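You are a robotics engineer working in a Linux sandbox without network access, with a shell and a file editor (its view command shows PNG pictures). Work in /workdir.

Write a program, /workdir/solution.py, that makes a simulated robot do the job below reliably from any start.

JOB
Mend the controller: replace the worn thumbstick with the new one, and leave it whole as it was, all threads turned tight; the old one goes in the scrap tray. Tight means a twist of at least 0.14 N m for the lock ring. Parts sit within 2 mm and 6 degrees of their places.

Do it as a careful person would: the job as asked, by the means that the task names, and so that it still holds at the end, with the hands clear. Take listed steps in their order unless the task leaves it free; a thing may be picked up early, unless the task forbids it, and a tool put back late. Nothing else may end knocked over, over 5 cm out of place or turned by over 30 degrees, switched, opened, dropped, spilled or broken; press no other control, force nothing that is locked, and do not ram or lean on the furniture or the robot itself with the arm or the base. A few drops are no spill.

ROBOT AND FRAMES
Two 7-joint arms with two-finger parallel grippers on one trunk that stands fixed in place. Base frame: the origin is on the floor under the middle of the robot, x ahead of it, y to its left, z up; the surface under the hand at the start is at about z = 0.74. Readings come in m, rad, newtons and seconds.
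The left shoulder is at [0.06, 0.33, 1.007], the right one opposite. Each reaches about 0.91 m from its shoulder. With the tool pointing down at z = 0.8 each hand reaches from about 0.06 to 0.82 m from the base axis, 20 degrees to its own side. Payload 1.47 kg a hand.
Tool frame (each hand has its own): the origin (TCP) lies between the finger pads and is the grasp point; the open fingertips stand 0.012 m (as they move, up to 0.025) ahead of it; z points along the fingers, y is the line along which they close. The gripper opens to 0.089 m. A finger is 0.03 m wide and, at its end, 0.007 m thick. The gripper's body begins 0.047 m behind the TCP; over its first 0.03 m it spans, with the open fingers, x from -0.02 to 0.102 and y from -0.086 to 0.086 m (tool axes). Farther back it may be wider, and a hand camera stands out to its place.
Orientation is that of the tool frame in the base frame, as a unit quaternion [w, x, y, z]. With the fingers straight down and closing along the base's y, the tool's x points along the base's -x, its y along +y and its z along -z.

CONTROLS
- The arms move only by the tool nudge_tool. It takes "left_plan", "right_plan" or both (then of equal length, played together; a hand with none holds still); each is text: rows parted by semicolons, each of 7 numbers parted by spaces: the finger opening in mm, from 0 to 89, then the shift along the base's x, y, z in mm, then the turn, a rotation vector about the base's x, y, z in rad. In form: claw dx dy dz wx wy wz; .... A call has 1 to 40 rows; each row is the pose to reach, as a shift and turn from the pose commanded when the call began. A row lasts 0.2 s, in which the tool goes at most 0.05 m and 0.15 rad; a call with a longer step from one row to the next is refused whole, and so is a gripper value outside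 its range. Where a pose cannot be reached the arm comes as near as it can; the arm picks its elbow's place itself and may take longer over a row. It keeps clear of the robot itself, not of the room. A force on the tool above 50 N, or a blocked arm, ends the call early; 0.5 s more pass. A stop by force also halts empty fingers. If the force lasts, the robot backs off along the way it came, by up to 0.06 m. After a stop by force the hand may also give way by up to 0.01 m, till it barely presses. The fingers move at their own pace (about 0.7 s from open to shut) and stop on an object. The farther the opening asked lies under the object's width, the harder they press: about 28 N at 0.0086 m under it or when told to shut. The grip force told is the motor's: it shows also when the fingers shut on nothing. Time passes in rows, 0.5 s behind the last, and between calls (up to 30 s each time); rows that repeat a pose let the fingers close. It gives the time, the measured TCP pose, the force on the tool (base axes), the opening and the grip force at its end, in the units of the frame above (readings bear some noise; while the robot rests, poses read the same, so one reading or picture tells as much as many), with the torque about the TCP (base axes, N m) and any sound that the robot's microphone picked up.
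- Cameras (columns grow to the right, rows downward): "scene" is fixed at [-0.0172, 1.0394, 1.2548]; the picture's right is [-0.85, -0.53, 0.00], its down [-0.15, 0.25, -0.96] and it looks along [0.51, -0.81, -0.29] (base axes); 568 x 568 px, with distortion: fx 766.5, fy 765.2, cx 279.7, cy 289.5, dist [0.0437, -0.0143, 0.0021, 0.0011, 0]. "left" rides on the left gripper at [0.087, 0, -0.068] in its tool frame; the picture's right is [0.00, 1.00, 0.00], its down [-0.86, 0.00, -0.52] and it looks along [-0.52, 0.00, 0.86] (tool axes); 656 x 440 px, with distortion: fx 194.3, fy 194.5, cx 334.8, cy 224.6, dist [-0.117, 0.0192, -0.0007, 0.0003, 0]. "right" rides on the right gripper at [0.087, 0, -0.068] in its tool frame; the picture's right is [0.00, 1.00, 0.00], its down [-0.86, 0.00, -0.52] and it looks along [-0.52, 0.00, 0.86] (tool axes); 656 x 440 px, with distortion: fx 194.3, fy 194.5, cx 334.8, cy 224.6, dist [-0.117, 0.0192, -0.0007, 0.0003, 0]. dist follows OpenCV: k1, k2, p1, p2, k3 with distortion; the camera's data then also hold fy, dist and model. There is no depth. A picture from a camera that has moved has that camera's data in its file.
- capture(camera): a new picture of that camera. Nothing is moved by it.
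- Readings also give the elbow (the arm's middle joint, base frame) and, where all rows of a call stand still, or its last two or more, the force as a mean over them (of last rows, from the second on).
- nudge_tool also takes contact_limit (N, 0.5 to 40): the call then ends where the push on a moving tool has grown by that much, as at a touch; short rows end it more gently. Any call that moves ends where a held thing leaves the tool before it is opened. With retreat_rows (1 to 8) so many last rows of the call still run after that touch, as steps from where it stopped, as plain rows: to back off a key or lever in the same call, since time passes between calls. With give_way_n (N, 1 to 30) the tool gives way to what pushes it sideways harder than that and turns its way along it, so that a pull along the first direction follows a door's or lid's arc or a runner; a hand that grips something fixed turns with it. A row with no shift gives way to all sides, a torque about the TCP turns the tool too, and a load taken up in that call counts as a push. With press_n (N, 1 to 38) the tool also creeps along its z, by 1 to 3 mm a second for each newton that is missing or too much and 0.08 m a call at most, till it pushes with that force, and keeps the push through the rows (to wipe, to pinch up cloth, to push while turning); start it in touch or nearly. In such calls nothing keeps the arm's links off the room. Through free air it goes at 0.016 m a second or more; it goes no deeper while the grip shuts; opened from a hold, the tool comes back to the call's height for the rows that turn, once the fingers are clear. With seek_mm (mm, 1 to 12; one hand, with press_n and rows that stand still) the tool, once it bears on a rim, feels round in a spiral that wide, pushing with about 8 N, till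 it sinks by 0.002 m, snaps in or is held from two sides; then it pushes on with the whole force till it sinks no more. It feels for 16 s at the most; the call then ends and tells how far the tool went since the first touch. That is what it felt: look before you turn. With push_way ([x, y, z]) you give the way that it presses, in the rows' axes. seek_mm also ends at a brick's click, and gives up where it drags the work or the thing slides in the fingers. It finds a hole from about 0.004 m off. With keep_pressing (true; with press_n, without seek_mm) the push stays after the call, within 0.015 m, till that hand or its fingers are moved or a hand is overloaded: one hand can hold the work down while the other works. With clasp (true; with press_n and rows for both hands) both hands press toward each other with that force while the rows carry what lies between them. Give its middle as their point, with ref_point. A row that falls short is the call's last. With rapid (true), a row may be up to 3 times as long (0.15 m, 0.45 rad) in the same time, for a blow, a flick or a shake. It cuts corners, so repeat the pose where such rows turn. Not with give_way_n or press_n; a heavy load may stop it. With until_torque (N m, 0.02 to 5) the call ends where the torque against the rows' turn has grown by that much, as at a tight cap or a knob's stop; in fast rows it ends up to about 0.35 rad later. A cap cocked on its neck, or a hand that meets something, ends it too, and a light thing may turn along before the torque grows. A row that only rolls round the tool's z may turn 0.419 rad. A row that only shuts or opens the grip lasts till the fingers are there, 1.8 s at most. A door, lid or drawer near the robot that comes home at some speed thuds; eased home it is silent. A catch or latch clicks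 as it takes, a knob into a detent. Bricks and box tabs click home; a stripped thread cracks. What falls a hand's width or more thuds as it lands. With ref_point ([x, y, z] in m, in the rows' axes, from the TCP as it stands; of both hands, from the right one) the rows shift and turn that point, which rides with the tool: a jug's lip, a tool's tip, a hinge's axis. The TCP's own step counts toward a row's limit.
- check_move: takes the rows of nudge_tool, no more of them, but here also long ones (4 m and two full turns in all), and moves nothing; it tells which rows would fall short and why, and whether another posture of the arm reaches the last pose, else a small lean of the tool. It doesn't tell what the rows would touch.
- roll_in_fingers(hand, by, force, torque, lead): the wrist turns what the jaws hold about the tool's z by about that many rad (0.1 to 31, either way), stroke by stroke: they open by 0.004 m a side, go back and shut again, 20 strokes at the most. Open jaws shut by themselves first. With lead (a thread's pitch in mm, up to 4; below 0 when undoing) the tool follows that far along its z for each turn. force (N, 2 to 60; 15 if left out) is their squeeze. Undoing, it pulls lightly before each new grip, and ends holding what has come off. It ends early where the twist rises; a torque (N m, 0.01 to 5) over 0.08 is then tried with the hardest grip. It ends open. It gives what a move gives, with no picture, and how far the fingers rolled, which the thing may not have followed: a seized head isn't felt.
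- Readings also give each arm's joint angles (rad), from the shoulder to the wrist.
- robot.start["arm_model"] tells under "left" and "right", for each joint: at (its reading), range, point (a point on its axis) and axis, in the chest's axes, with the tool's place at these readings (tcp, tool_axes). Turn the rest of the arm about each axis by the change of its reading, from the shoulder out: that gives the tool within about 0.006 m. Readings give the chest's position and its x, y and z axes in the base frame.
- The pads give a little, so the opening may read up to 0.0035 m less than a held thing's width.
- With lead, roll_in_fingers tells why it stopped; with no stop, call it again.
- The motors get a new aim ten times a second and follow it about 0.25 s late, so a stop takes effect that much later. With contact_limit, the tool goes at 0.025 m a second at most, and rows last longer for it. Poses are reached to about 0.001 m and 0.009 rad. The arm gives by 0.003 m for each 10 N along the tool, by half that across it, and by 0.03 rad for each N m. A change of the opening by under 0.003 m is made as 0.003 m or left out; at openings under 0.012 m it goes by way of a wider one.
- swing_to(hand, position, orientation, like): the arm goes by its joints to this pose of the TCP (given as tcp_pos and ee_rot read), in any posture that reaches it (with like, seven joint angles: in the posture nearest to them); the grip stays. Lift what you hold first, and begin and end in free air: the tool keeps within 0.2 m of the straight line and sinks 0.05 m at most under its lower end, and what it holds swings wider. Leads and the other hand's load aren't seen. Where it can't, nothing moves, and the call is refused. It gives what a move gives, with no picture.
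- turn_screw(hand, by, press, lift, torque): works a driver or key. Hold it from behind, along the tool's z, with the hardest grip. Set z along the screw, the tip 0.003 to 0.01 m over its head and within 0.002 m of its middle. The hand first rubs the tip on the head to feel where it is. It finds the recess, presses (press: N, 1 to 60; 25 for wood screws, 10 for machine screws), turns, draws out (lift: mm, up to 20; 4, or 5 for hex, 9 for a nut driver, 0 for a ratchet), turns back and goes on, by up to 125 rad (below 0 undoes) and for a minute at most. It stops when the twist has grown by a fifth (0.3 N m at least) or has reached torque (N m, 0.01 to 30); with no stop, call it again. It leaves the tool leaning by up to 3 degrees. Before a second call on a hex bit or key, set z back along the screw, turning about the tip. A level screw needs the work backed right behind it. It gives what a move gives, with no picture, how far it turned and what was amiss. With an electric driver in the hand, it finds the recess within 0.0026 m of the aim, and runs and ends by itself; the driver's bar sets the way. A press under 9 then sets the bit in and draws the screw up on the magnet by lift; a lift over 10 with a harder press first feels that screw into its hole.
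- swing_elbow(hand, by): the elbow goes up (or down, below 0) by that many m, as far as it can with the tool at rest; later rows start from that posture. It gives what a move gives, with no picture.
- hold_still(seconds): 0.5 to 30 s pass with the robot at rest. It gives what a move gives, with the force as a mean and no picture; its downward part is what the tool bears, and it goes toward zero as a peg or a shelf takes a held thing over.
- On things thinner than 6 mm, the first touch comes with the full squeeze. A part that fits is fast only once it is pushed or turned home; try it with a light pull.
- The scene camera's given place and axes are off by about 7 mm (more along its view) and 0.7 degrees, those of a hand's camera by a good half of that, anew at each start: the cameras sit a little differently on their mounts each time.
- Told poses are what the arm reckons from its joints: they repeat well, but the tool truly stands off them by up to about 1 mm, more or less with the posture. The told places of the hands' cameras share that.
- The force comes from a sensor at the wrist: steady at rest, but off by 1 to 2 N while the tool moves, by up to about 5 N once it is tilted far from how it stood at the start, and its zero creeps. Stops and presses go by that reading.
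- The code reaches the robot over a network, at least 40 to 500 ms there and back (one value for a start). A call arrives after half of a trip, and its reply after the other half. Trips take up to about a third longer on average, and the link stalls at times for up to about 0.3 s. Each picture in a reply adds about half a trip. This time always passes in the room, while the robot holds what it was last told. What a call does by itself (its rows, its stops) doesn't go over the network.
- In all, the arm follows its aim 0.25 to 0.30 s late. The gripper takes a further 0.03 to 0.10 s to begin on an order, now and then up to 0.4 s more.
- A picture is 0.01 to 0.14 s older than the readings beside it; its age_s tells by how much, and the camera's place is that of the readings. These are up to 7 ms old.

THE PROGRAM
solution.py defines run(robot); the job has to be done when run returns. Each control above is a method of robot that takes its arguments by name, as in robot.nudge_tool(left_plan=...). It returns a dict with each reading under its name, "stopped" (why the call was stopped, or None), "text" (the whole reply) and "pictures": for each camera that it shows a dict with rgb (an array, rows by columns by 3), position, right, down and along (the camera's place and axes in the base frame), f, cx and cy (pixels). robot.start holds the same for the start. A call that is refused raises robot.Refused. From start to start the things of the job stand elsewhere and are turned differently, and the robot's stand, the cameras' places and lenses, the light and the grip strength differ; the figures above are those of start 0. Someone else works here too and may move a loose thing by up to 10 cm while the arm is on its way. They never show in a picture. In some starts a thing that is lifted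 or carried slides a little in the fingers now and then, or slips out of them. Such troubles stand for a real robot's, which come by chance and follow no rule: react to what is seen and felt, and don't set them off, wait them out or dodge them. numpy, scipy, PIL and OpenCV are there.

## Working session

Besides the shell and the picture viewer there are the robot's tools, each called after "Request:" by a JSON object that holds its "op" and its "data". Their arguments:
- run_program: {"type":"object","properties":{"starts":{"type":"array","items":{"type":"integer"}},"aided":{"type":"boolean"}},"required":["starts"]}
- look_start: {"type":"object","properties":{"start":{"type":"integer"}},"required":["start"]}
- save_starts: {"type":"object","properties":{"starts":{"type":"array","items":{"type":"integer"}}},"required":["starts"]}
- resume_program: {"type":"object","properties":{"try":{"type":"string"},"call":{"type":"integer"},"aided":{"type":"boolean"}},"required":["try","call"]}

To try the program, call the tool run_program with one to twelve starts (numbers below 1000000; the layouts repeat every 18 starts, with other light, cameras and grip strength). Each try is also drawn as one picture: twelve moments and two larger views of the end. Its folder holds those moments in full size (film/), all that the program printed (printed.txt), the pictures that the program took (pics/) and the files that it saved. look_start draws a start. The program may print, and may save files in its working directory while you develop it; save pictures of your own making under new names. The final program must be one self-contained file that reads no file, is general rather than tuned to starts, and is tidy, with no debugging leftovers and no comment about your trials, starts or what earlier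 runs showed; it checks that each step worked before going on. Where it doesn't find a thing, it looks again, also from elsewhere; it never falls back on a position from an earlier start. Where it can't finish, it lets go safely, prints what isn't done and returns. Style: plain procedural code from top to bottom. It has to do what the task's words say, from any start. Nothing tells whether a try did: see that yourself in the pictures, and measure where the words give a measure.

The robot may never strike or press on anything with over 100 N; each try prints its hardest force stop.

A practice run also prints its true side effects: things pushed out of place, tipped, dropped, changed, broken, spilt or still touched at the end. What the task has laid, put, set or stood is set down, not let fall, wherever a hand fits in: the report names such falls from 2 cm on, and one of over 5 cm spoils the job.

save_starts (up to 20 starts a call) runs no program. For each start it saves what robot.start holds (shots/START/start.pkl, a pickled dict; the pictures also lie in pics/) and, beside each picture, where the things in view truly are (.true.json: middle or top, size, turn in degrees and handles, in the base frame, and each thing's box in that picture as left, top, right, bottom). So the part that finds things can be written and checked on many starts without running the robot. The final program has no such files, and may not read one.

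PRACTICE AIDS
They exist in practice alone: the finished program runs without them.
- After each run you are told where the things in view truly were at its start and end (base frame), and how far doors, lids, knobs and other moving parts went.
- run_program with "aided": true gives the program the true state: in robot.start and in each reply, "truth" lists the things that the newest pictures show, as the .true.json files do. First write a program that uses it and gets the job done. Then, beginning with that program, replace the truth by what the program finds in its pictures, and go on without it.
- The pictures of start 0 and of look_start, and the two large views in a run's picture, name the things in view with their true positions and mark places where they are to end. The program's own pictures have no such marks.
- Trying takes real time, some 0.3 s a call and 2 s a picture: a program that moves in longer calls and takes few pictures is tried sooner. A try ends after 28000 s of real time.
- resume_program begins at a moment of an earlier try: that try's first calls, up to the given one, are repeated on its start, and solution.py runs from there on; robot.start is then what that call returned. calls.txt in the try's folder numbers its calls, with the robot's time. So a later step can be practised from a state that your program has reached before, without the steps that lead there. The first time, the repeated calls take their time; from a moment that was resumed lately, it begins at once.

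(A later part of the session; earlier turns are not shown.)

```bash
cd /workdir && cat src/f_job.py src/z_dev.py hook_drop.py
```

```text
# ---------------------------------------------------------------- picking up and setting down

TRIES = 8
LEAST_TILT, MOST_TILT = -0.35, 1.25


def fingertips(pose, width):
    side = width / 2 + 0.013
    return apply(pose, [(x, y, tip_ahead(width)) for x in (-0.015, 0.015) for y in (-side, side)])


def grasp_pose(name, pose, grip, yaw, tilt=0.0, roll=0.0):
    """The tool's pose for one of a part's grips, with the fingertips kept off what the part rests on."""
    width, height, forward = np.multiply(grip, MM)
    grasp = hand_pose(apply(pose, (0, 0, height)), yaw, tilt) @ frame(turn=(roll, 0, 0))
    grasp = grasp @ frame((forward, 0, 4 * MM - tip_ahead(width)))
    return raised(grasp, max(points_of(name, pose)[:, 2].min() + MM - fingertips(grasp, width)[:, 2].min(), 0))


def hand_points(width):
    """Points over the faces of the hand and its camera, with the fingers open round something this wide."""
    boxes = np.vstack([hand_boxes(width + 0.012), MM * np.array([20, 105, -22, 22, -110, -47])])
    boxes[[0, 3], 5] = tip_ahead(width)
    return np.vstack([np.stack(np.meshgrid(np.linspace(x0, x1, int((x1 - x0) / 0.005) + 2),
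                                           np.linspace(y0, y1, int((y1 - y0) / 0.005) + 2),
                                           np.linspace(z0, z1, 5)), -1).reshape(-1, 3)
                      for x0, x1, y0, y1, z0, z1 in boxes])


def headroom(points, obstacles):
    """How far the nearest of these points stays above the things on the table."""
    below = obstacles[cells(points)]
    return np.min((points[:, 2] - state['table'] - below)[below > 0], initial=1)


def level_tilt(in_hand):
    """The tilt of the hand at which a part held like this stands upright."""
    return np.arctan2(in_hand[0, 2], -in_hand[2, 2])


def best_rest(name, in_hand):
    """The least lean at which a part held like this can be set down, and the tilt of the hand for that."""
    upright = level_tilt(in_hand)
    for angle, leeway in PARTS[name]['rests'].items():
        wanted = upright - np.sign(upright) * angle
        if LEAST_TILT - leeway < wanted < MOST_TILT + leeway:
            break
    return angle, np.clip(wanted, LEAST_TILT, MOST_TILT)


def on_flats(name, grip):
    return PARTS[name]['sides'] == 4 and grip[0] == PARTS[name]['grips'][0][0]


def plan_grasp(name, failed):
    """The reachable grasp that keeps clear of other things and, if it can be, also fits into the controller.

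    Returns the tool's pose, the grip, and whether the part can go into the controller like that.
    """
    part, pose = PARTS[name], state['places'][name]
    obstacles = cv2.dilate(heights(name), disc(0.005))
    upright, lying = lean(pose) < 0.1, np.sin(lean(pose)) > 0.9
    facing = heading(pose) if upright else np.arctan2(pose[1, 2], pose[0, 2])
    wanted = facing if part['sides'] == 1 else heading(state['controller'])
    grips = [(part['grips'][0][0], height, 0) for height in (17, 10, 3)] if lying else part['grips']
    tilts = [0, 0.2, 0.4, 0.6, 0.8] + ([] if upright else [LEAST_TILT])
    rolls = [0, -0.2, 0.2, -0.4, 0.4] if lying else [0]
    options = []
    for rank, grip in enumerate(grips):
        points = hand_points(grip[0] * MM)
        yaws = facing + np.arange(0, 24, 6 if on_flats(name, grip) else 1) * np.pi / 12
        for yaw, tilt, roll in itertools.product(yaws, tilts, rolls):
            grasp = grasp_pose(name, pose, grip, yaw, tilt, roll)
            in_hand = np.linalg.inv(grasp) @ pose
            skew, turn = abs(in_hand[1, 2]), abs(wrapped(yaw - wanted))
            if skew < 0.35 and reachable(grasp) and reachable(raised(grasp, 0.08)):
                room = headroom(apply(grasp, points), obstacles)
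                direct = upright and rank == 0 and tilt == 0 and (part['sides'] != 1 or turn < 1.7)
                cost = (not direct) + best_rest(name, in_hand)[0] + abs(tilt) + 3 * (skew + abs(roll)) + 0.1 * turn
                cost += 0.2 * rank + 0.7 * (upright and on_flats(name, grip) and not direct)
                cost += 200 * max(0.006 - room, 0) + 5 * (room < 0)
                cost += sum(np.abs(grasp - other).max() < 0.3 for other in failed)
                options.append((-cost, grasp, grip, direct))
    if not options:
        raise RuntimeError(f'the {name} is out of reach')
    return best(options)[1:]


def shut_on(name, pose, grip, leeway=1.5 * MM):
    """Shuts the fingers on a part at this pose; tells whether they hold something of its width."""
    width = grip[0] * MM
    set_fingers(width - 0.012)
    if not -2 * MM < finger_gap() - width < leeway:
        set_fingers(width + 0.012)
        return False
    held = np.linalg.inv(tool()) @ pose
    level = hand_pose((0, 0, 0), 0, level_tilt(held))
    spin = heading(level @ held) if PARTS[name]['sides'] and not on_flats(name, grip) else 0
    state['in_hand'] = nudged(np.linalg.inv(level) @ frame(turn=(0, 0, spin)), held[:3, 3] * [1, 0, 1])
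    state['held'], state['width'] = name, finger_gap()
    state['seated'].discard(name)
    return True


def let_go():
    if state['held']:
        state['places'][state['held']] = tool() @ state['in_hand']
        state['held'] = None
        set_fingers(finger_gap() + 0.012)


def still_there(view, name):
    pose, quality = fit_resting([view], name, state['places'][name])
    return quality > 0.28 and np.linalg.norm(difference(state['places'][name], pose)[0]) < 2 * MM


def pick_up(name):
    """Picks a loose part up; tells whether it is held the way that it goes into the controller."""
    failed = []
    for attempt in range(TRIES):
        far_view = locate(name, askew=attempt % 3 == 2)
        seen = state['places'][name]
        grasp, grip, direct = plan_grasp(name, failed)
        hover = raised(grasp, points_of(name, seen)[:, 2].max() + 0.011 - fingertips(grasp, grip[0] * MM)[:, 2].min())
        set_fingers((grip[0] + 12) * MM)
        travel(hover)
        arrived = settle(hover)
        near_view = look()
        if not still_there(near_view, name):
            failed += [grasp] * (attempt > 1)
            continue
        pose = state['places'][name] = fit_resting([far_view, near_view], name, seen)[0]
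        grasp = pose @ np.linalg.inv(seen) @ grasp
        if arrived and not lower(grasp):
            settle(grasp)
        if np.linalg.norm(difference(tool(), grasp)[0]) < (3 if direct else 8) * MM and still_there(look(), name):
            if shut_on(name, pose, grip, 1.5 * MM if direct else 7 * MM):
                rise()
                return direct and bool(state['held'])
        failed.append(grasp)
    raise RuntimeError(f'the {name} could not be picked up')


def check_hold(view):
    """Measures how the held part lies in the fingers; tells whether that is about as it was picked."""
    part, picked = PARTS[state['held']], state['in_hand']
    view = dict(view, camera=np.linalg.inv(view['tool']) @ view['camera'], tool=np.eye(4))
    _, pose = best_shift(view, part['shape'], picked, np.outer(np.arange(-2, 8, 0.25), (0, 0, MM)))
    pose, quality, _ = fit([view], part['shape'], pose, (0, 0.3 * MM, 3 * MM, 0, 0, 0.01 * (part['sides'] == 1)))
    middle, shifts = frame((0, 0, part['grips'][0][1] * MM)), square(0.008, 0.0005)[:, [0, 2, 1]]
    pivoted = [nudged(picked @ middle, turn=(0, pitch, 0)) @ np.linalg.inv(middle) for pitch in np.arange(-6, 7) / 10]
    _, slid = best(best_shift(view, part['shape'], guess, shifts) for guess in pivoted)
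    slid, slid_quality, _ = fit([view], part['shape'], slid, (3 * MM, 0.3 * MM, 3 * MM, 0.05, 0.1, 0.1))
    if slid_quality > max(quality + 0.2, 0.45):
        pose, quality = slid, slid_quality
    if quality > 0.4:
        state['in_hand'] = pose
    shift, turn = difference(picked, pose)
    return quality > 0.4 and np.linalg.norm(shift) < 3 * MM and np.linalg.norm(turn) < 0.08


def holding_at(spot, yaw, tilt):
    """The tool's pose that brings the held part down on a spot."""
    pose = hand_pose((0, 0, 0), yaw, tilt)
    points = points_of(state['held'], pose @ state['in_hand'])
    lowest = min(points[:, 2].min(), fingertips(pose, state['width'])[:, 2].min())
    return nudged(pose, spot - [*points[:, :2].mean(0), lowest])


def touch_down(goal):
    """Lowers the held part till it rests and lets go; tells whether it did so at about the expected height."""
    travel(raised(goal, 0.012))
    if state['held'] and lower(raised(goal, -0.012), 3) and state['held'] and tool()[2, 3] < goal[2, 3] + 0.006:
        let_go()
        return True
    return False


def set_aside():
    """Sets the held part down on a bare place of the table; tells whether it got there."""
    name, taken = state['held'], []
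    while state['held'] and len(taken) < 3 * TRIES:
        spot = free_spot(name, taken)
        taken.append(spot)
        tilt = best_rest(name, state['in_hand'])[1]
        yaw = bearing(spot) if tilt > 0.5 else heading(state['controller'])
        goal = holding_at(spot, yaw, tilt)
        if not reachable(goal) or headroom(apply(goal, hand_points(state['width'])), heights()) < 0.008:
            continue
        travel(raised(holding_at(spot, yaw, 0), 0.085))
        if state['held']:
            view = look()
            check_hold(view)
            tilt = best_rest(name, state['in_hand'])[1]
            if clutter_at(view, spot) < 0.005 + 0.001 * len(taken) and touch_down(holding_at(spot, yaw, tilt)):
                rise()
                return True
    return False


def lay_in_tray():
    """Sets the held part down in the scrap tray; tells whether it got there."""
    for _ in range(TRIES):
        spot = state['tray'][:3, 3] + [0, 0, TRAY_FLOOR]
        yaw = bearing(spot)
        spot -= [0.008 * np.cos(yaw), 0.008 * np.sin(yaw), 0]
        goals = [holding_at(spot, yaw, tilt) for tilt in np.arange(0, 0.9, 0.05)]
        goal = next((goal for goal in goals if reachable(goal)), goals[-1])
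        travel(raised(goal, 0.085))
        if state['held'] and tray_still_there() and state['held'] and touch_down(goal):
            move(tool() @ frame((0, 0, -0.04)), step=0.01)
            travel(raised(goal, 0.085))
            return tray_still_there()
        if not state['held']:
            break
    return False


def lies_in_tray(name):
    locate(name)
    points = apply(np.linalg.inv(state['tray']), points_of(name, state['places'][name]))
    return bool((np.abs(points[:, :2]) < TRAY['boxes'][0, [1, 3]]).all())


# ---------------------------------------------------------------- working on the controller

def sits_at(name, pose):
    """Whether pictures from two sides show the part at this pose in the controller."""
    part, views = PARTS[name], []
    for yaw in 0, np.pi / 2:
        travel(state['controller'] @ hand_pose((0.004, 0, 0.115), yaw))
        views.append(look())
    found, quality, _ = fit(views, part['shape'], pose, (MM, MM, 5 * MM, 0.02, 0.02, 0.03 * bool(part['sides'])))
    shift, turn = difference(pose, found)
    return quality > part['shows'] and np.linalg.norm(shift) < 1.8 * MM and np.linalg.norm(turn) < 0.06


def is_seated(name):
    """Whether a part sits in its seat; one that left the hand over the controller is looked at."""
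    if name not in state['seated'] and np.linalg.norm((state['places'][name] - seat_of(name))[:2, 3]) < 0.04:
        if sits_at(name, seat_of(name)):
            state['seated'].add(name)
            del state['places'][name]
    return name in state['seated']


def reach_into_controller(name, pose):
    """Puts the open fingers round a part that sits in the controller."""
    grip = PARTS[name]['grips'][0]
    grasp = grasp_pose(name, pose, grip, heading(state['controller']))
    hover = raised(grasp, state['table'] + CONTROLLER_TOP + 0.028 - grasp[2, 3])
    rise()
    set_fingers((grip[0] + 12) * MM)
    travel(hover)
    settle(hover)
    return not lower(grasp) and settle(grasp)


def unscrew_ring():
    """Turns the lock ring till it comes off its thread; returns its pose then, or None."""
    if reach_into_controller('lock ring', raised(seat_of('lock ring'), -THREAD_LENGTH)):
        for _ in range(3):
            reply = act('roll_in_fingers', hand='left', by=-18, lead=-THREAD_PITCH_MM, force=20)
            state['opening'] = finger_gap()
            if 'come off' in (reply['stopped'] or ''):
                return tool() @ frame((0, 0, tip_ahead(finger_gap()) + 2 * MM), (np.pi, 0, 0))
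    return None


def take_out(name):
    """Lifts a part out of its seat."""
    if name == 'lock ring':
        pose = unscrew_ring()
    else:
        pose = seat_of(name) if reach_into_controller(name, seat_of(name)) else None
    if pose is None or not shut_on(name, pose, PARTS[name]['grips'][0]):
        set_fingers((PARTS[name]['grips'][0][0] + 12) * MM)
    rise()


def insert():
    """Brings the held part down into its seat and lets go, unless it sits askew in the fingers or won't go in."""
    part, seat = PARTS[state['held']], seat_of(state['held'])
    travel(above_everything(seat @ np.linalg.inv(state['in_hand'])))
    if not state['held'] or not check_hold(look()):
        return
    goal = hand_pose((0, 0, 0), heading(seat @ np.linalg.inv(state['in_hand'])))
    goal = nudged(goal, seat[:3, 3] - apply(goal, state['in_hand'][:3, 3]))
    entry = raised(goal, part['entry'] * MM)
    settle(above_everything(goal))
    if state['held'] and not lower(entry) and state['held']:
        settle(entry)
    if state['held']:
        lower(raised(goal, -2 * MM), 5)
    if state['held'] and tool()[2, 3] > goal[2, 3] + 1.5 * MM:
        move(tool(), press_n=8, seek_mm=3)
    if tool()[2, 3] < goal[2, 3] + 3 * MM:
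        let_go()
    rise()


def ring_is_tight():
    """Grips the ring afresh and tries it further, very slowly; tells whether it withstands the testing twist."""
    width = PARTS['lock ring']['grips'][0][0] * MM
    set_fingers(width - 0.012)
    tight = any(move(nudged(tool(), turn=(0, 0, -0.07)), turn_step=0.002, until_torque=TESTING_TORQUE)
                for _ in range(6))
    set_fingers(width + 0.012)
    return tight


def tighten_ring():
    """Screws the seated ring down; tells whether it is tight and lies level at the end of its thread."""
    if reach_into_controller('lock ring', seat_of('lock ring')):
        for _ in range(3):
            reply = act('roll_in_fingers', hand='left', by=18, lead=THREAD_PITCH_MM, force=20, torque=TIGHTENING_TORQUE)
            state['opening'] = finger_gap()
            if reply['stopped'] and ring_is_tight():
                return sits_at('lock ring', raised(seat_of('lock ring'), -THREAD_LENGTH))
    return False


# ---------------------------------------------------------------- the job

def get_hold_of(name):
    if is_seated(name):
        take_out(name)
    else:
        pick_up(name)
    return bool(state['held'])


def take_off(name):
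    """Takes a part out of the controller and sets it down on the table."""
    for _ in range(TRIES):
        if (state['held'] or get_hold_of(name)) and set_aside():
            return
    raise RuntimeError(f'the {name} could not be taken off')


def scrap(name):
    """Takes a part out of the controller and lays it in the tray."""
    for _ in range(TRIES):
        if (state['held'] or get_hold_of(name)) and lay_in_tray():
            return
        if not state['held'] and not is_seated(name) and lies_in_tray(name):
            return
    raise RuntimeError(f'the {name} could not be laid in the tray')


def put_in(name):
    """Puts a loose part into its seat in the controller."""
    for _ in range(TRIES):
        if not state['held'] and pick_up(name):
            insert()
        if state['held']:
            set_aside()
        if not state['held'] and is_seated(name):
            return
    raise RuntimeError(f'the {name} could not be seated')


def screw_on(name):
    """Puts the ring on and turns it tight; one that runs on badly is taken off and put on again."""
    for _ in range(3):
        put_in(name)
        if tighten_ring():
            return
        take_off(name)
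    raise RuntimeError(f'the {name} could not be turned tight')


def stand_clear():
    """Sets down whatever is still held, and lifts the hand away."""
    if state['held'] and not set_aside() and state['held']:
        lower(raised(tool(), state['table'] - tool()[2, 3]))
        let_go()
    rise()
    move(raised(tool(), 0.1))


def run(robot):
    state.update(robot=robot, reading=robot.start, opening=0.089, held=None, in_hand=np.eye(4), width=0, places={},
                 seated={'lock ring', 'face plate', 'dust collar', 'worn thumbstick'}, table=0.74,
                 camera_correction=np.eye(4), colour_gain=np.ones(3), surroundings=np.zeros(GRID.shape[:2], np.float32))
    steps = [(take_off, 'lock ring'), (take_off, 'face plate'), (take_off, 'dust collar'), (scrap, 'worn thumbstick'),
             (put_in, 'new thumbstick'), (put_in, 'dust collar'), (put_in, 'face plate'), (screw_on, 'lock ring')]
    try:
        get_bearings()
        while steps:
            step, name = steps[0]
            step(name)
            steps.pop(0)
        print('The controller is mended, and the worn thumbstick is in the scrap tray.')
    except (RuntimeError, robot.Refused) as problem:
        undone = ', '.join(f"{step.__name__.replace('_', ' ')} the {name}" for step, name in steps)
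        print(f'Stopped: {problem}. Not done: {undone}.')
    stand_clear()


# ================= practice-only logging =================
import builtins as _b, pickle as _pk, time as _time, traceback as _tb
_LOG = open('log.txt', 'w'); _D = {'n': 0, 'depth': 0, 'last': {}, 'rel': None, 'relname': None, 'views': [], 'notes': [], 'stack': []}
np.set_printoptions(precision=2, suppress=True, linewidth=200)
def _log(*a): _b.print('  ' * _D['depth'] + ' '.join(map(str, a)), file=_LOG, flush=True)
def print(*a): _log('PRINT', *a); _b.print('#%d' % _D['n'], *a)
def _fmt(x):
    if isinstance(x, np.ndarray) and x.shape == (4, 4): return '<%s yaw %.1f up %.1f>' % (np.round(x[:3, 3] * 1000, 1), np.degrees(heading(x)), np.degrees(np.arccos(np.clip(x[2, 2], -1, 1))))
    if isinstance(x, dict): return 'view#%s' % x.get('n') if 'image' in x else '{}'
    if isinstance(x, (list, tuple)): return '(' + ', '.join(map(_fmt, x)) + ')'
    if isinstance(x, float): return '%.4g' % x
    if isinstance(x, np.ndarray): return str(np.round(x * 1000, 1)) if x.size < 7 else 'arr'
    return str(x)
def _watch(r):
    for t in r.get('truth') or []:
        if 'centre' not in t: continue
        n = t['name']; o = _D['last'].get(n); _D['last'][n] = t
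        if n == state.get('held'):
            rel = apply(np.linalg.inv(tool()), t['centre']) * 1000
            if _D['relname'] == n and np.linalg.norm(rel - _D['rel']) > 2.2: _log('!!SLIDE #%d' % _D['n'], n, _D['rel'], rel, t['centre'], t['yaw'], t['tilt'], finger_gap())
            _D['rel'], _D['relname'] = rel, n
        elif o and np.linalg.norm(np.subtract(o['centre'], t['centre'])) > 0.008 and _D['relname'] != n: _log('!!MOVED #%d' % _D['n'], n, o['centre'], o['yaw'], '->', t['centre'], t['yaw'], t['tilt'], 'tcp', state['reading']['left_tcp_pos'])
    if not state.get('held') and _D['relname']:
        t = _D['last'][_D['relname']]; _log('released', t['name'], t['centre'], t['yaw'], t['tilt']); _D['relname'] = None
_act = act
def act(control, **kw):
    r = _act(control, **kw); _D['n'] += 1
    if control != 'capture':
        extra = [k for k in r if k.startswith(('left hand', 'fingers', 'sound', 'seek', 'stroke'))] 
        _log('#%d t=%.1f %s' % (_D['n'], r['clock'], control[:5]), _fmt(tool()), 'F', r['left_wrist_force'], 'Tz', r['left_ft_torque'][2], 'gap', r['left_finger_gap'], r['left_grasp_force'], 'q7', r['left_joint angles'][6], (r['stopped'] or '')[:90].replace('(left hand): the force on the tool changed by as much as was asked; the', 'touch'), [(k, r[k]) for k in extra] or '', {k: v for k, v in kw.items() if k != 'left_plan'} if control == 'nudge_tool' and len(kw) > 1 else '')
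        if 'seek_mm' in kw or 'until_torque' in kw: _log([l for l in r['text'].split('\n') if not l.startswith(('left_', 'right_', 'chest', 'clock'))])
    _watch(r)
    return r
_look = look
def look():
    v = _look(); v['n'] = _D['n']
    _D['views'].append({'n': _D['n'], 'lens': {k: x for k, x in v['lens'].items() if k != 'rgb'}, 'camera': v['camera'], 'tool': v['tool'], 'gap': v['gap'], 'truth': dict(_D['last']),
        'state': _pk.loads(_pk.dumps({k: x for k, x in state.items() if k not in ('robot', 'reading', 'surroundings')}))})
    return v
def _wrap(name, truth=False):
    f = globals()[name]
    def g(*a, **k):
        _log('>', name, _fmt(a)); _D['depth'] += 1; _D['stack'].append(name); t = _time.time()
        try: r = f(*a, **k)
        finally: _D['depth'] -= 1; _D['stack'].pop()
        T = _D['last'].get(next((x for x in a if isinstance(x, str)), state.get('held')))
        _log('<', name, _fmt(r), '%.1fs' % (_time.time() - t), 'T %s %s %s' % (T['centre'], T['yaw'], T['tilt']) if T else '', _fmt(state['in_hand']) if name in ('check_hold', 'shut_on') else '')
        return r
    g.__name__ = name; globals()[name] = g
for _n in _WRAP.split():
    if _n in globals(): _wrap(_n)
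_fit = fit
def fit(views, model, pose, *a, **k):
    r = _fit(views, model, pose, *a, **k); d, w = difference(pose, r[0])
    if r[1] > 0.35 or _D['depth'] < 9 and 'spot_part' not in _D['stack']: _log('fit', _fmt(views), _fmt(r[0]), 'q=%.2f' % r[1], d * 1000, np.degrees(w), _fmt(r[2]) if 'camera_slack' in k else '')
    return r
_run = run
def run(robot):
    try: _run(robot)
    except Exception: _log(_tb.format_exc()); _b.print(_tb.format_exc())
    _pk.dump({'views': _D['views'], 'surroundings': state['surroundings']}, open('views.pkl', 'wb'))
    for t in _D['last'].values(): _log('END', t['name'], t['centre'], t['yaw'], t['tilt'])
    _LOG.close()


# ---- practice only: let go of things on the way, to try the recovery
_H = {'rng': None, 'left': None, 'seen': {}, 'name': None}
_P_DROP = 0.4
_act0 = act
def act(control, **kw):
    if _H['rng'] is None: _H['rng'] = np.random.default_rng(int(abs(state['reading']['left_tcp_pos'][0]) * 1e4 + state['reading']['pictures']['left']['rgb'].sum() % 100000))
    if state['held'] != _H['name']:
        _H['name'] = state['held']; _H['left'] = None
        if state['held']:
            key = (state['held'], 'new thumbstick' in state['seated'])
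            if key not in _H['seen'] and _H['rng'].random() < _P_DROP: _H['left'] = _H['rng'].uniform(0.02, 0.33)
            _H['seen'][key] = 1
    if control == 'nudge_tool' and state['held'] and _H['left'] is not None and 'press_n' not in kw:
        rows = np.array([[float(x) for x in r.split()] for r in kw['left_plan'].split(';')])
        dist = np.linalg.norm(rows[:, 1:4], axis=1) * MM
        if dist[-1] > _H['left']:
            k = int(np.argmax(dist > _H['left'])); _H['left'] = None
            rows = np.vstack([rows[:k + 2], rows[:k + 2][-1:]]); rows[max(k - 1, 0):, 0] = state['width'] / MM + 12
            _log('!!DROP', state['held'], np.round(tool()[:3, 3] + rows[k, 1:4] * MM, 3))
            _act0('nudge_tool', left_plan='; '.join(' '.join(f'{n:.4f}' for n in row) for row in rows))
            r = _act0('nudge_tool', left_plan=f"{state['opening'] / MM:.1f} 0 0 0 0 0 0")
            r['stopped'] = 'the held thing left the tool'
            return r
        _H['left'] -= dist[-1]
    return _act0(control, **kw)
```

```bash
cd /workdir && cat tr.sh summ.py off.py t23.py ed.py; grep -n "plan_grasp\|shut_on\|touch_down\|DROP\|check_hold\|released" runs/019_start136/log.txt | grep -v "> " | cut -c1-230 | tail -70
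```

```text
#!/bin/bash
# tr.sh run from-pattern lines
awk "/$2/{f=1} f" runs/$1*/log.txt | grep -E "!!|plan_grasp \(<|< spot_part|still_there [TF]|shut_on [TF]|row [0-9]+ touch|< search|< check_hold|< touch_down|< set_aside|< lay_in|< sits_at|released|reach|< find_tray None|< tray_still" | sed 's/^ *//; s/ F \[.*stopped/ stopped/; s/{.contact.*//' | cut -c1-${4:-135} | head -$3
import sys,glob,re
for run in sorted(sum([glob.glob('runs/'+p+'*') for p in sys.argv[1:]],[])):
    L=open(run+'/log.txt').read().split('\n'); print('==',run[5:], 'pickups',sum('> pick_up' in l for l in L),'asides',sum('> set_aside' in l for l in L),'spots',sum('> spot_part' in l for l in L),'looks',len(glob.glob(run+'/pics/*_left.png')))
    for i,l in enumerate(L):
        s=l.strip()
        if s.startswith('!!MOVED') and 'lock ring' in s and '0.788]' in s: continue
        if s.startswith('!!') or s.startswith('PRINT') and 'mended' not in s and 'withstood' not in s or 'Traceback' in s or 'seek_mm' in s or re.match(r'< (check_hold|sits_at|still_there|touch_down|shut_on|reach_into_controller|tray_still_there|calibrate|lies_in_tray) (False|None)',s): print('  ',s[:170])
"offline access to the dev runs"
import glob,json,os,pickle,time,util,sys
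from util import pk,save,gam
for _f in sorted(glob.glob('/workdir/src/[a-f]_*.py')): exec(open(_f).read())
np.set_printoptions(precision=2,suppress=True,linewidth=170)
_C={}
def RV(run,n,load_state=True):
    if not os.path.isdir(run): run=sorted(glob.glob('/workdir/runs/'+run+'*'))[0]
    if run not in _C: _C[run]=pk(run+'/views.pkl')
    d=_C[run]; v=next(v for v in d['views'] if v['n']==n)
    fs=sorted(glob.glob(run+'/pics/*_left.png'),key=lambda f:int(os.path.basename(f).split('_')[0]))[-len(d['views']):]
    rgb=cv2.imread(fs[[x['n'] for x in d['views']].index(n)])[...,::-1].copy()
    out={'lens':dict(v['lens'],rgb=rgb),'camera':v['camera'],'tool':v['tool'],'gap':v['gap'],'image':cv2.GaussianBlur((rgb*v['state'].get('colour_gain',1)).astype(np.float32),(0,0),0.7),'truth':v['truth'],'n':n,'state':v['state'],'run':run}
    if load_state: state.clear(); state.update(pickle.loads(pickle.dumps(v['state']))); state['surroundings']=d['surroundings']; state.setdefault('seated',set())
    return out
def NS(run):
    if not os.path.isdir(run): run=sorted(glob.glob('/workdir/runs/'+run+'*'))[0]
    if run not in _C: _C[run]=pk(run+'/views.pkl')
    return [(v['n'],v['state'],v['truth']) for v in _C[run]['views']]
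def draw(v,shp,pose,half=20,n=400,dots=True,text=''):
    uv=pixels(v,apply(pose,visible_edges(v,shp,pose)[:,:3])); al=pixels(v,apply(pose,shp['edges'][:,:3]))
    c=np.round((al.max(0)+al.min(0))/2).astype(int); half=max(half,int((al.max(0)-al.min(0)).max()/2)+6); k=n/(2*half)
    M=np.array([[k,0,-(c[0]-half)*k],[0,k,-(c[1]-half)*k]],float)
    im=gam(cv2.warpAffine(v['lens']['rgb'],M,(n,n),flags=cv2.INTER_CUBIC),0.7).copy()
    if dots:
      for p in uv@M[:,:2].T+M[:,2]: cv2.circle(im,(int(p[0]*16),int(p[1]*16)),16,(255,0,255),-1,cv2.LINE_AA,4)
    cv2.putText(im,text or '#%d'%v['n'],(4,14),0,0.45,(255,255,0),1,cv2.LINE_AA)
    return im
def sheet(name,ims,n=4):
    ims=list(ims); ims=ims+[ims[0]*0]*(-len(ims)%n); save(name,np.vstack([np.hstack(ims[i:i+n]) for i in range(0,len(ims),n)]))
def fm(x): return '<%s yaw %.1f up %.1f>' % (np.round(x[:3, 3] * 1000, 1), np.degrees(heading(x)), np.degrees(np.arccos(np.clip(x[2, 2], -1, 1))))
from off import *
for run,name,n0 in [('017_start128','worn thumbstick',129),('017_start132','worn thumbstick',94),('017_start130','dust collar',81),('017_start127','lock ring',50),('017_start134','lock ring',262),('016_start126','dust collar',140)]:
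    for n,st,T in [x for x in NS(run) if x[0]>n0][:5]:
        v=RV(run,n); t=time.time(); p=spot_part(v,name)
        s='%s %d %s T %s %s %.1fs'%(run,n,p is not None and (fm(p),(points_of(name,p).mean(0)*1000).round(),round(fit_resting([v],name,p)[1],2)),T[name]['centre'],T[name]['tilt'],time.time()-t)
        if p is not None:
            state['places'][name]=p; g=plan_grasp(name,[]); s+=' %s %s %s'%(fm(g[0]),g[1],np.round(best_rest(name,np.linalg.inv(g[0])@p),2))
        print(s)
def sub(f,a,b):
    f='/workdir/src/'+f; s=open(f).read(); assert s.count(a)==1,(f,a,s.count(a)); open(f,'w').write(s.replace(a,b))
def func(f,name,new):
    "replace a whole top-level function"
    import re
    f='/workdir/src/'+f; s=open(f).read(); m=re.search(r'^def %s\(.*?(?=^\S|\Z)'%name,s,re.S|re.M); 
    i=m.start(); m2=re.compile(r'^(?=[^\s)])',re.M).search(s,s.index('\n',i)+1); j=m2.start() if m2 else len(s)
    open(f,'w').write(s[:i]+(new.strip('\n')+'\n\n\n' if new.strip() else '')+s[j:])
96:    < shut_on True 1.7s T [0.675, 0.041, 0.797] 50.0 0 <[-0.1  0.  23.8] yaw 0.0 up 180.0>
103:    !!DROP lock ring [0.65 0.17 0.85]
108:    released lock ring [0.642, 0.181, 0.746] -77.0 0
120:    < plan_grasp (<[641.3 181.3 762.9] yaw 0.0 up 180.0>, (54.3, 5, 0), True) 0.0s T [0.642, 0.181, 0.746] -77.0 0 
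138:    < shut_on True 1.7s T [0.642, 0.181, 0.746] -77.0 0 <[-0.4  0.  22.9] yaw 0.0 up 179.9>
149:    < check_hold True 0.1s T [0.643, 0.188, 0.831] -77.0 0 <[-0.4  0.2 23.1] yaw 0.0 up 179.9>
158:      released lock ring [0.643, 0.188, 0.746] -77.0 0
159:    < touch_down True 20.2s  
175:    < shut_on True 1.5s T [0.675, 0.04, 0.798] -90.0 0 <[ 0.1  0.  29.6] yaw 0.1 up 179.7>
185:    < check_hold True 0.1s T [0.533, 0.182, 0.834] -90.0 0 <[ 0.1  0.1 29.6] yaw 0.2 up 179.7>
193:      released face plate [0.534, 0.182, 0.749] -90.0 0
194:    < touch_down True 14.4s  
208:    < shut_on True 1.7s T [0.682, 0.04, 0.799] -90.0 0 <[-4.   0.  26.4] yaw 0.0 up 179.8>
219:    < check_hold True 0.1s T [0.658, 0.297, 0.829] -90.0 0 <[-4.   0.1 26.3] yaw 0.0 up 179.8>
228:      released dust collar [0.658, 0.298, 0.744] -90.0 0
229:    < touch_down True 12.7s  
244:    < shut_on True 1.2s T [0.682, 0.04, 0.801] -90.0 0 <[-4.   0.  30.5] yaw 0.0 up 179.7>
248:    !!DROP worn thumbstick [ 0.61 -0.07  0.86]
256:      released worn thumbstick [0.565, -0.104, 0.748] 76.0 95
277:    < plan_grasp (<[567.  -97.4 769.8] yaw -103.6 up 159.9>, (16.8, 3, 0), False) 0.1s T [0.565, -0.104, 0.748] 76.0 95 
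295:    < shut_on True 1.3s T [0.566, -0.104, 0.748] 76.0 95 <[-2.7  0.  22.4] yaw 0.0 up 104.7>
309:      released worn thumbstick [0.556, -0.176, 0.752] 133.0 95
310:    < touch_down True 12.3s  
331:    < plan_grasp (<[650.4 -69.3 787.4] yaw 7.1 up 168.5>, (13.8, 27.5, 0), False) 0.0s T [0.655, -0.069, 0.756] -171.0 0 
345:    < shut_on True 1.3s T [0.655, -0.069, 0.757] -171.0 0 <[-5.5  0.  48.3] yaw -0.1 up 168.5>
351:    !!DROP new thumbstick [0.61 0.08 0.87]
359:      released new thumbstick [0.635, 0.09, 0.754] 75.0 98
454:    < plan_grasp (<[635.3  94.3 776.5] yaw 166.0 up 157.0>, (16.8, 10, 0), False) 0.1s T [0.635, 0.09, 0.754] 75.0 98 
469:    < shut_on True 1.5s T [0.634, 0.09, 0.754] 70.0 102 <[-8.7  0.  26.3] yaw 0.0 up 101.7>
480:    < check_hold False 0.1s T [0.563, 0.287, 0.837] -95.0 81 <[-6.4  0.1 24.1] yaw -11.8 up 100.1>
487:    < touch_down False 12.8s T [0.563, 0.288, 0.776] -92.0 10 
495:    < check_hold True 0.2s T [0.491, -0.051, 0.836] -132.0 81 <[-6.4 -0.2 24. ] yaw -11.8 up 100.1>
502:    < touch_down False 13.0s T [0.493, -0.052, 0.788] -129.0 9 
512:    < check_hold True 0.1s T [0.59, 0.37, 0.835] -86.0 81 <[-6.4 -0.1 24. ] yaw -11.8 up 100.1>
519:    < touch_down False 14.2s T [0.593, 0.37, 0.778] -84.0 9 
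527:    < check_hold True 0.1s T [0.505, 0.355, 0.835] -87.0 81 <[-6.4 -0.4 24.5] yaw -11.8 up 100.1>
535:      released new thumbstick [0.47, 0.356, 0.748] -82.0 95
536:    < touch_down True 14.9s  
548:    < plan_grasp (<[469.6 355.9 769.1] yaw 7.3 up 180.0>, (16.8, 17, 0), False) 0.1s T [0.47, 0.356, 0.748] -82.0 95 
562:    < shut_on True 1.1s T [0.47, 0.356, 0.748] -83.0 95 <[16.6  0.  19.5] yaw 180.0 up 84.8>
572:    < check_hold True 0.1s T [0.563, 0.287, 0.835] -90.0 95 <[16.6 -0.  19.5] yaw 180.0 up 84.8>
580:      released new thumbstick [0.563, 0.287, 0.748] -90.0 95
581:    < touch_down True 12.3s  
594:    < plan_grasp (<[562.6 287.6 769.1] yaw -0.6 up 180.0>, (16.8, 17, 0), False) 0.1s T [0.563, 0.287, 0.748] -90.0 95 
611:    < shut_on True 1.2s T [0.563, 0.287, 0.748] -91.0 95 <[17.1  0.  19.9] yaw 180.0 up 84.9>
621:    < check_hold True 0.1s T [0.563, 0.288, 0.834] -90.0 95 <[17.1  0.3 19.9] yaw 180.0 up 84.9>
629:      released new thumbstick [0.564, 0.288, 0.748] -90.0 95
630:    < touch_down True 11.4s  
643:    < plan_grasp (<[563.8 287.8 769.1] yaw -0.2 up 180.0>, (16.8, 17, 0), False) 0.1s T [0.564, 0.288, 0.748] -90.0 95 
660:    < shut_on True 1.1s T [0.564, 0.288, 0.748] -90.0 95 <[16.9  0.  19.8] yaw 180.0 up 84.8>
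670:    < check_hold True 0.1s T [0.563, 0.287, 0.834] -89.0 95 <[16.9  0.3 20.1] yaw 180.0 up 84.8>
678:      released new thumbstick [0.564, 0.288, 0.748] -89.0 95
679:    < touch_down True 13.0s  
692:    < plan_grasp (<[563.5 288.3 769.1] yaw 0.7 up 180.0>, (16.8, 17, 0), False) 0.1s T [0.564, 0.288, 0.748] -89.0 95 
708:    < shut_on True 1.6s T [0.564, 0.288, 0.748] -89.0 95 <[16.7  0.  20.3] yaw 180.0 up 85.2>
718:    < check_hold True 0.1s T [0.563, 0.288, 0.834] -89.0 95 <[16.7  0.2 20.6] yaw 180.0 up 85.2>
726:      released new thumbstick [0.564, 0.287, 0.748] -89.0 95
727:    < touch_down True 11.6s  
740:    < plan_grasp (<[563.6 287.5 769.1] yaw 0.7 up 180.0>, (16.8, 17, 0), False) 0.1s T [0.564, 0.287, 0.748] -89.0 95 
756:    < shut_on True 1.1s T [0.563, 0.287, 0.748] -91.0 95 <[16.9  0.  19.8] yaw 180.0 up 84.7>
766:    < check_hold True 0.1s T [0.563, 0.288, 0.833] -91.0 95 <[16.9  0.  19.3] yaw 180.0 up 84.7>
774:      released new thumbstick [0.563, 0.288, 0.748] -90.0 95
775:    < touch_down True 12.0s  
788:    < plan_grasp (<[562.8 287.7 769.1] yaw -0.2 up 180.0>, (16.8, 17, 0), False) 0.1s T [0.563, 0.288, 0.748] -90.0 95 
802:    < shut_on True 1.4s T [0.563, 0.287, 0.748] -91.0 95 <[16.8  0.  19.5] yaw 180.0 up 84.8>
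812:    < check_hold True 0.1s T [0.563, 0.288, 0.834] -90.0 95 <[16.8  0.1 19.3] yaw 180.0 up 84.8>
820:      released new thumbstick [0.563, 0.288, 0.748] -90.0 95
821:    < touch_down True 10.9s  
```

```bash
cd /workdir && sed -n 470,537p runs/019_start136/log.txt | cut -c1-260
```

```text
    #161 t=437.7 nudge <[635.3  94.4 855.1] yaw 166.2 up 157.0> F [-0.1, 0.5, -0.3] Tz -0.02 gap 0.0172 28.0 q7 -2.838   
  < pick_up False 145.1s T [0.634, 0.09, 0.832] 70.0 102 
  > set_aside ()
    > free_spot (new thumbstick, ())
    < free_spot [562.5 287.5 740. ] 0.0s T [0.634, 0.09, 0.832] 70.0 102 
    #162 t=441.5 nudge <[634.8  94.3 855.3] yaw -102.5 up 157.1> F [0.0, 0.7, -0.2] Tz -0.03 gap 0.0172 28.0 q7 -0.983   
    #163 t=445.5 nudge <[554.6 288.2 859. ] yaw -4.6 up 179.7> F [0.1, 0.6, -0.6] Tz 0.01 gap 0.0172 27.9 q7 -0.03   
    > check_hold (view#164)
      fit (view#164) <[-8.7  0.3 26.6] yaw 0.0 up 101.7> q=0.33 [ 0.    0.26 -0.92] [0. 0. 0.] 
      fit (view#164) <[-6.4  0.1 24.1] yaw -11.8 up 100.1> q=0.67 [-0.72  0.15 -0.21] [ 2.29 -1.54  0.77] 
    < check_hold False 0.1s T [0.563, 0.287, 0.837] -95.0 81 <[-6.4  0.1 24.1] yaw -11.8 up 100.1>
    > clutter_at (view#164, [562.5 287.5 740. ])
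    < clutter_at 0.0 0.3s T [0.563, 0.287, 0.837] -95.0 81 
    > touch_down (<[539.3 290.  762.2] yaw -4.8 up 108.4>)
      #165 t=449.4 nudge <[539.2 289.5 854.5] yaw -5.5 up 108.6> F [-0.5, 0.9, -0.2] Tz -0.11 gap 0.0172 27.9 q7 -0.094   
      #166 t=454.1 nudge <[538.9 289.1 774.8] yaw -4.6 up 108.4> F [-0.6, 0.9, 0.1] Tz -0.11 gap 0.0172 27.9 q7 -0.11   {'contact_limit': 6}
      #167 t=455.5 nudge <[539.3 289.9 774.6] yaw -4.8 up 108.5> F [-0.4, 1.4, -0.5] Tz -0.19 gap 0.0172 28.4 q7 -0.11 stopped in row 4 (left hand): the arm was blocked (forearm on something outside); the comm  {'contact_limit': 3}
    < touch_down False 12.8s T [0.563, 0.288, 0.776] -92.0 10 
    > free_spot (new thumbstick, ([562.5 287.5 740. ]))
    < free_spot [492.5 -52.5 740. ] 0.1s T [0.563, 0.288, 0.776] -92.0 10 
    #168 t=459.3 nudge <[539.3 290.1 855.2] yaw -4.8 up 108.3> F [-0.4, 1.0, -0.2] Tz -0.13 gap 0.0172 27.9 q7 -0.089   
    #169 t=464.8 nudge <[484.7 -45.3 857.4] yaw -41.7 up 179.8> F [-0.1, 0.4, -0.3] Tz 0.01 gap 0.0172 28.1 q7 -0.316   
    > check_hold (view#170)
      fit (view#170) <[-6.4 -0.2 24. ] yaw -11.8 up 100.1> q=0.65 [ 0.   -0.33 -0.04] [0. 0. 0.] 
      fit (view#170) <[-6.6  0.1 24.5] yaw -5.5 up 100.8> q=0.70 [ 0.32 -0.08 -0.04] [-1.19  0.72 -0.61] 
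    < check_hold True 0.2s T [0.491, -0.051, 0.836] -132.0 81 <[-6.4 -0.2 24. ] yaw -11.8 up 100.1>
    > clutter_at (view#170, [492.5 -52.5 740. ])
    < clutter_at 0.0 0.3s T [0.491, -0.051, 0.836] -132.0 81 
    > touch_down (<[475.2 -36.9 762.2] yaw -41.5 up 108.4>)
      #171 t=469.4 nudge <[475.4 -36.  855.1] yaw -41.2 up 108.4> F [-0.3, 0.7, -0.5] Tz -0.05 gap 0.0172 27.4 q7 -0.298   
      #172 t=473.4 nudge <[476.  -36.7 785.7] yaw -41.3 up 108.1> F [-0.5, 0.4, -0.7] Tz 0.0 gap 0.0172 28.1 q7 -0.33 stopped in row 10 (left hand): the arm was blocked (forearm on something outside); the com  {'contact_limit': 6}
      #173 t=474.9 nudge <[475.9 -36.4 787. ] yaw -41.8 up 107.8> F [-0.4, 0.5, -0.9] Tz -0.02 gap 0.0172 28.4 q7 -0.33 stopped in row 4 (left hand): the arm was blocked (forearm on something outside); the comm  {'contact_limit': 3}
    < touch_down False 13.0s T [0.493, -0.052, 0.788] -129.0 9 
    > free_spot (new thumbstick, ([562.5 287.5 740. ], [492.5 -52.5 740. ]))
    < free_spot [477.5 275.  740. ] 0.1s T [0.493, -0.052, 0.788] -129.0 9 
    > free_spot (new thumbstick, ([562.5 287.5 740. ], [492.5 -52.5 740. ], [477.5 275.  740. ]))
    < free_spot [592.5 370.  740. ] 0.1s T [0.493, -0.052, 0.788] -129.0 9 
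    #174 t=478.3 nudge <[476.7 -36.2 854.6] yaw -41.8 up 107.8> F [-0.3, 0.7, -0.8] Tz -0.05 gap 0.0172 27.9 q7 -0.298   
    #175 t=483.9 nudge <[581.3 369.1 857.3] yaw 4.4 up 179.9> F [-0.2, 0.3, -0.6] Tz 0.0 gap 0.0172 27.4 q7 0.382   
    > check_hold (view#176)
      fit (view#176) <[-6.4 -0.1 24. ] yaw -11.8 up 100.1> q=0.68 [ 0.    0.05 -0.03] [0. 0. 0.] 
      fit (view#176) <[-6.1 -0.2 23.7] yaw -15.8 up 100.4> q=0.72 [-0.15 -0.01  0.18] [ 0.86  0.36 -0.07] 
    < check_hold True 0.1s T [0.59, 0.37, 0.835] -86.0 81 <[-6.4 -0.1 24. ] yaw -11.8 up 100.1>
    > clutter_at (view#176, [592.5 370.  740. ])
    < clutter_at 0.0 0.2s T [0.59, 0.37, 0.835] -86.0 81 
    > touch_down (<[569.3 368.5 762.2] yaw 4.3 up 108.4>)
      #177 t=488.7 nudge <[569.3 368.1 855. ] yaw 4.3 up 108.3> F [-0.2, 0.8, -0.5] Tz -0.11 gap 0.0172 28.3 q7 0.152   
      #178 t=493.0 nudge <[569.  368.7 775.7] yaw 4.8 up 108.3> F [-0.1, 0.6, -0.7] Tz -0.09 gap 0.0172 28.1 q7 0.175 stopped in row 11 (left hand): the arm was blocked (hand on something outside); the comman  {'contact_limit': 6}
      #179 t=494.4 nudge <[568.9 368.5 776.5] yaw 4.8 up 108.2> F [-0.2, 0.7, -0.4] Tz -0.1 gap 0.0172 28.5 q7 0.175 stopped in row 4 (left hand): the arm was blocked (hand on something outside); the command  {'contact_limit': 3}
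    < touch_down False 14.2s T [0.593, 0.37, 0.778] -84.0 9 
    > free_spot (new thumbstick, ([562.5 287.5 740. ], [492.5 -52.5 740. ], [477.5 275.  740. ], [592.5 370.  740. ]))
    < free_spot [507.5 355.  740. ] 0.0s T [0.593, 0.37, 0.778] -84.0 9 
    #180 t=498.2 nudge <[569.5 368.9 855.1] yaw 4.8 up 108.1> F [-0.2, 0.8, -0.7] Tz -0.12 gap 0.0172 28.5 q7 0.145   
    #181 t=501.4 nudge <[496.4 354.4 857.1] yaw 3.2 up 179.8> F [0.2, 0.7, -0.4] Tz 0.0 gap 0.0172 27.9 q7 -0.016   
    > check_hold (view#182)
      fit (view#182) <[-6.4 -0.4 24.5] yaw -11.8 up 100.1> q=0.65 [ 0.   -0.32 -0.26] [0. 0. 0.] 
      fit (view#182) <[-6.6 -0.1 24.6] yaw -12.6 up 99.8> q=0.67 [ 0.81 -0.02 -1.43] [-0.08 -0.36 -0.84] 
    < check_hold True 0.1s T [0.505, 0.355, 0.835] -87.0 81 <[-6.4 -0.4 24.5] yaw -11.8 up 100.1>
    > clutter_at (view#182, [507.5 355.  740. ])
    < clutter_at 0.0 0.3s T [0.505, 0.355, 0.835] -87.0 81 
    > touch_down (<[483.8 353.6 762.2] yaw 3.2 up 108.4>)
      #183 t=505.5 nudge <[483.9 354.2 854.8] yaw 3.1 up 108.6> F [-0.5, 1.2, -0.2] Tz -0.17 gap 0.0172 28.1 q7 -0.222   
      #184 t=510.1 nudge <[483.9 353.3 774.6] yaw 3.7 up 108.4> F [-0.3, 0.6, -0.1] Tz -0.08 gap 0.0172 28.5 q7 -1.051   {'contact_limit': 6}
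      #185 t=512.1 nudge <[484.1 353.9 766.3] yaw 3.4 up 108.6> F [-0.2, 0.7, 0.4] Tz -0.12 gap 0.0172 27.8 q7 -1.045 stopped in row 6 touch c  {'contact_limit': 3}
      #186 t=513.3 nudge <[484.1 353.9 766.2] yaw 3.4 up 108.6> F [-0.3, 0.9, 0.0] Tz -0.11 gap 0.0293 0.1 q7 -1.045   
      released new thumbstick [0.47, 0.356, 0.748] -82.0 95
    < touch_down True 14.9s  
    #187 t=517.3 nudge <[484.5 353.1 855.4] yaw 3.4 up 108.6> F [-0.3, 0.9, -0.5] Tz -0.14 gap 0.0293 0.1 q7 -1.03   
```

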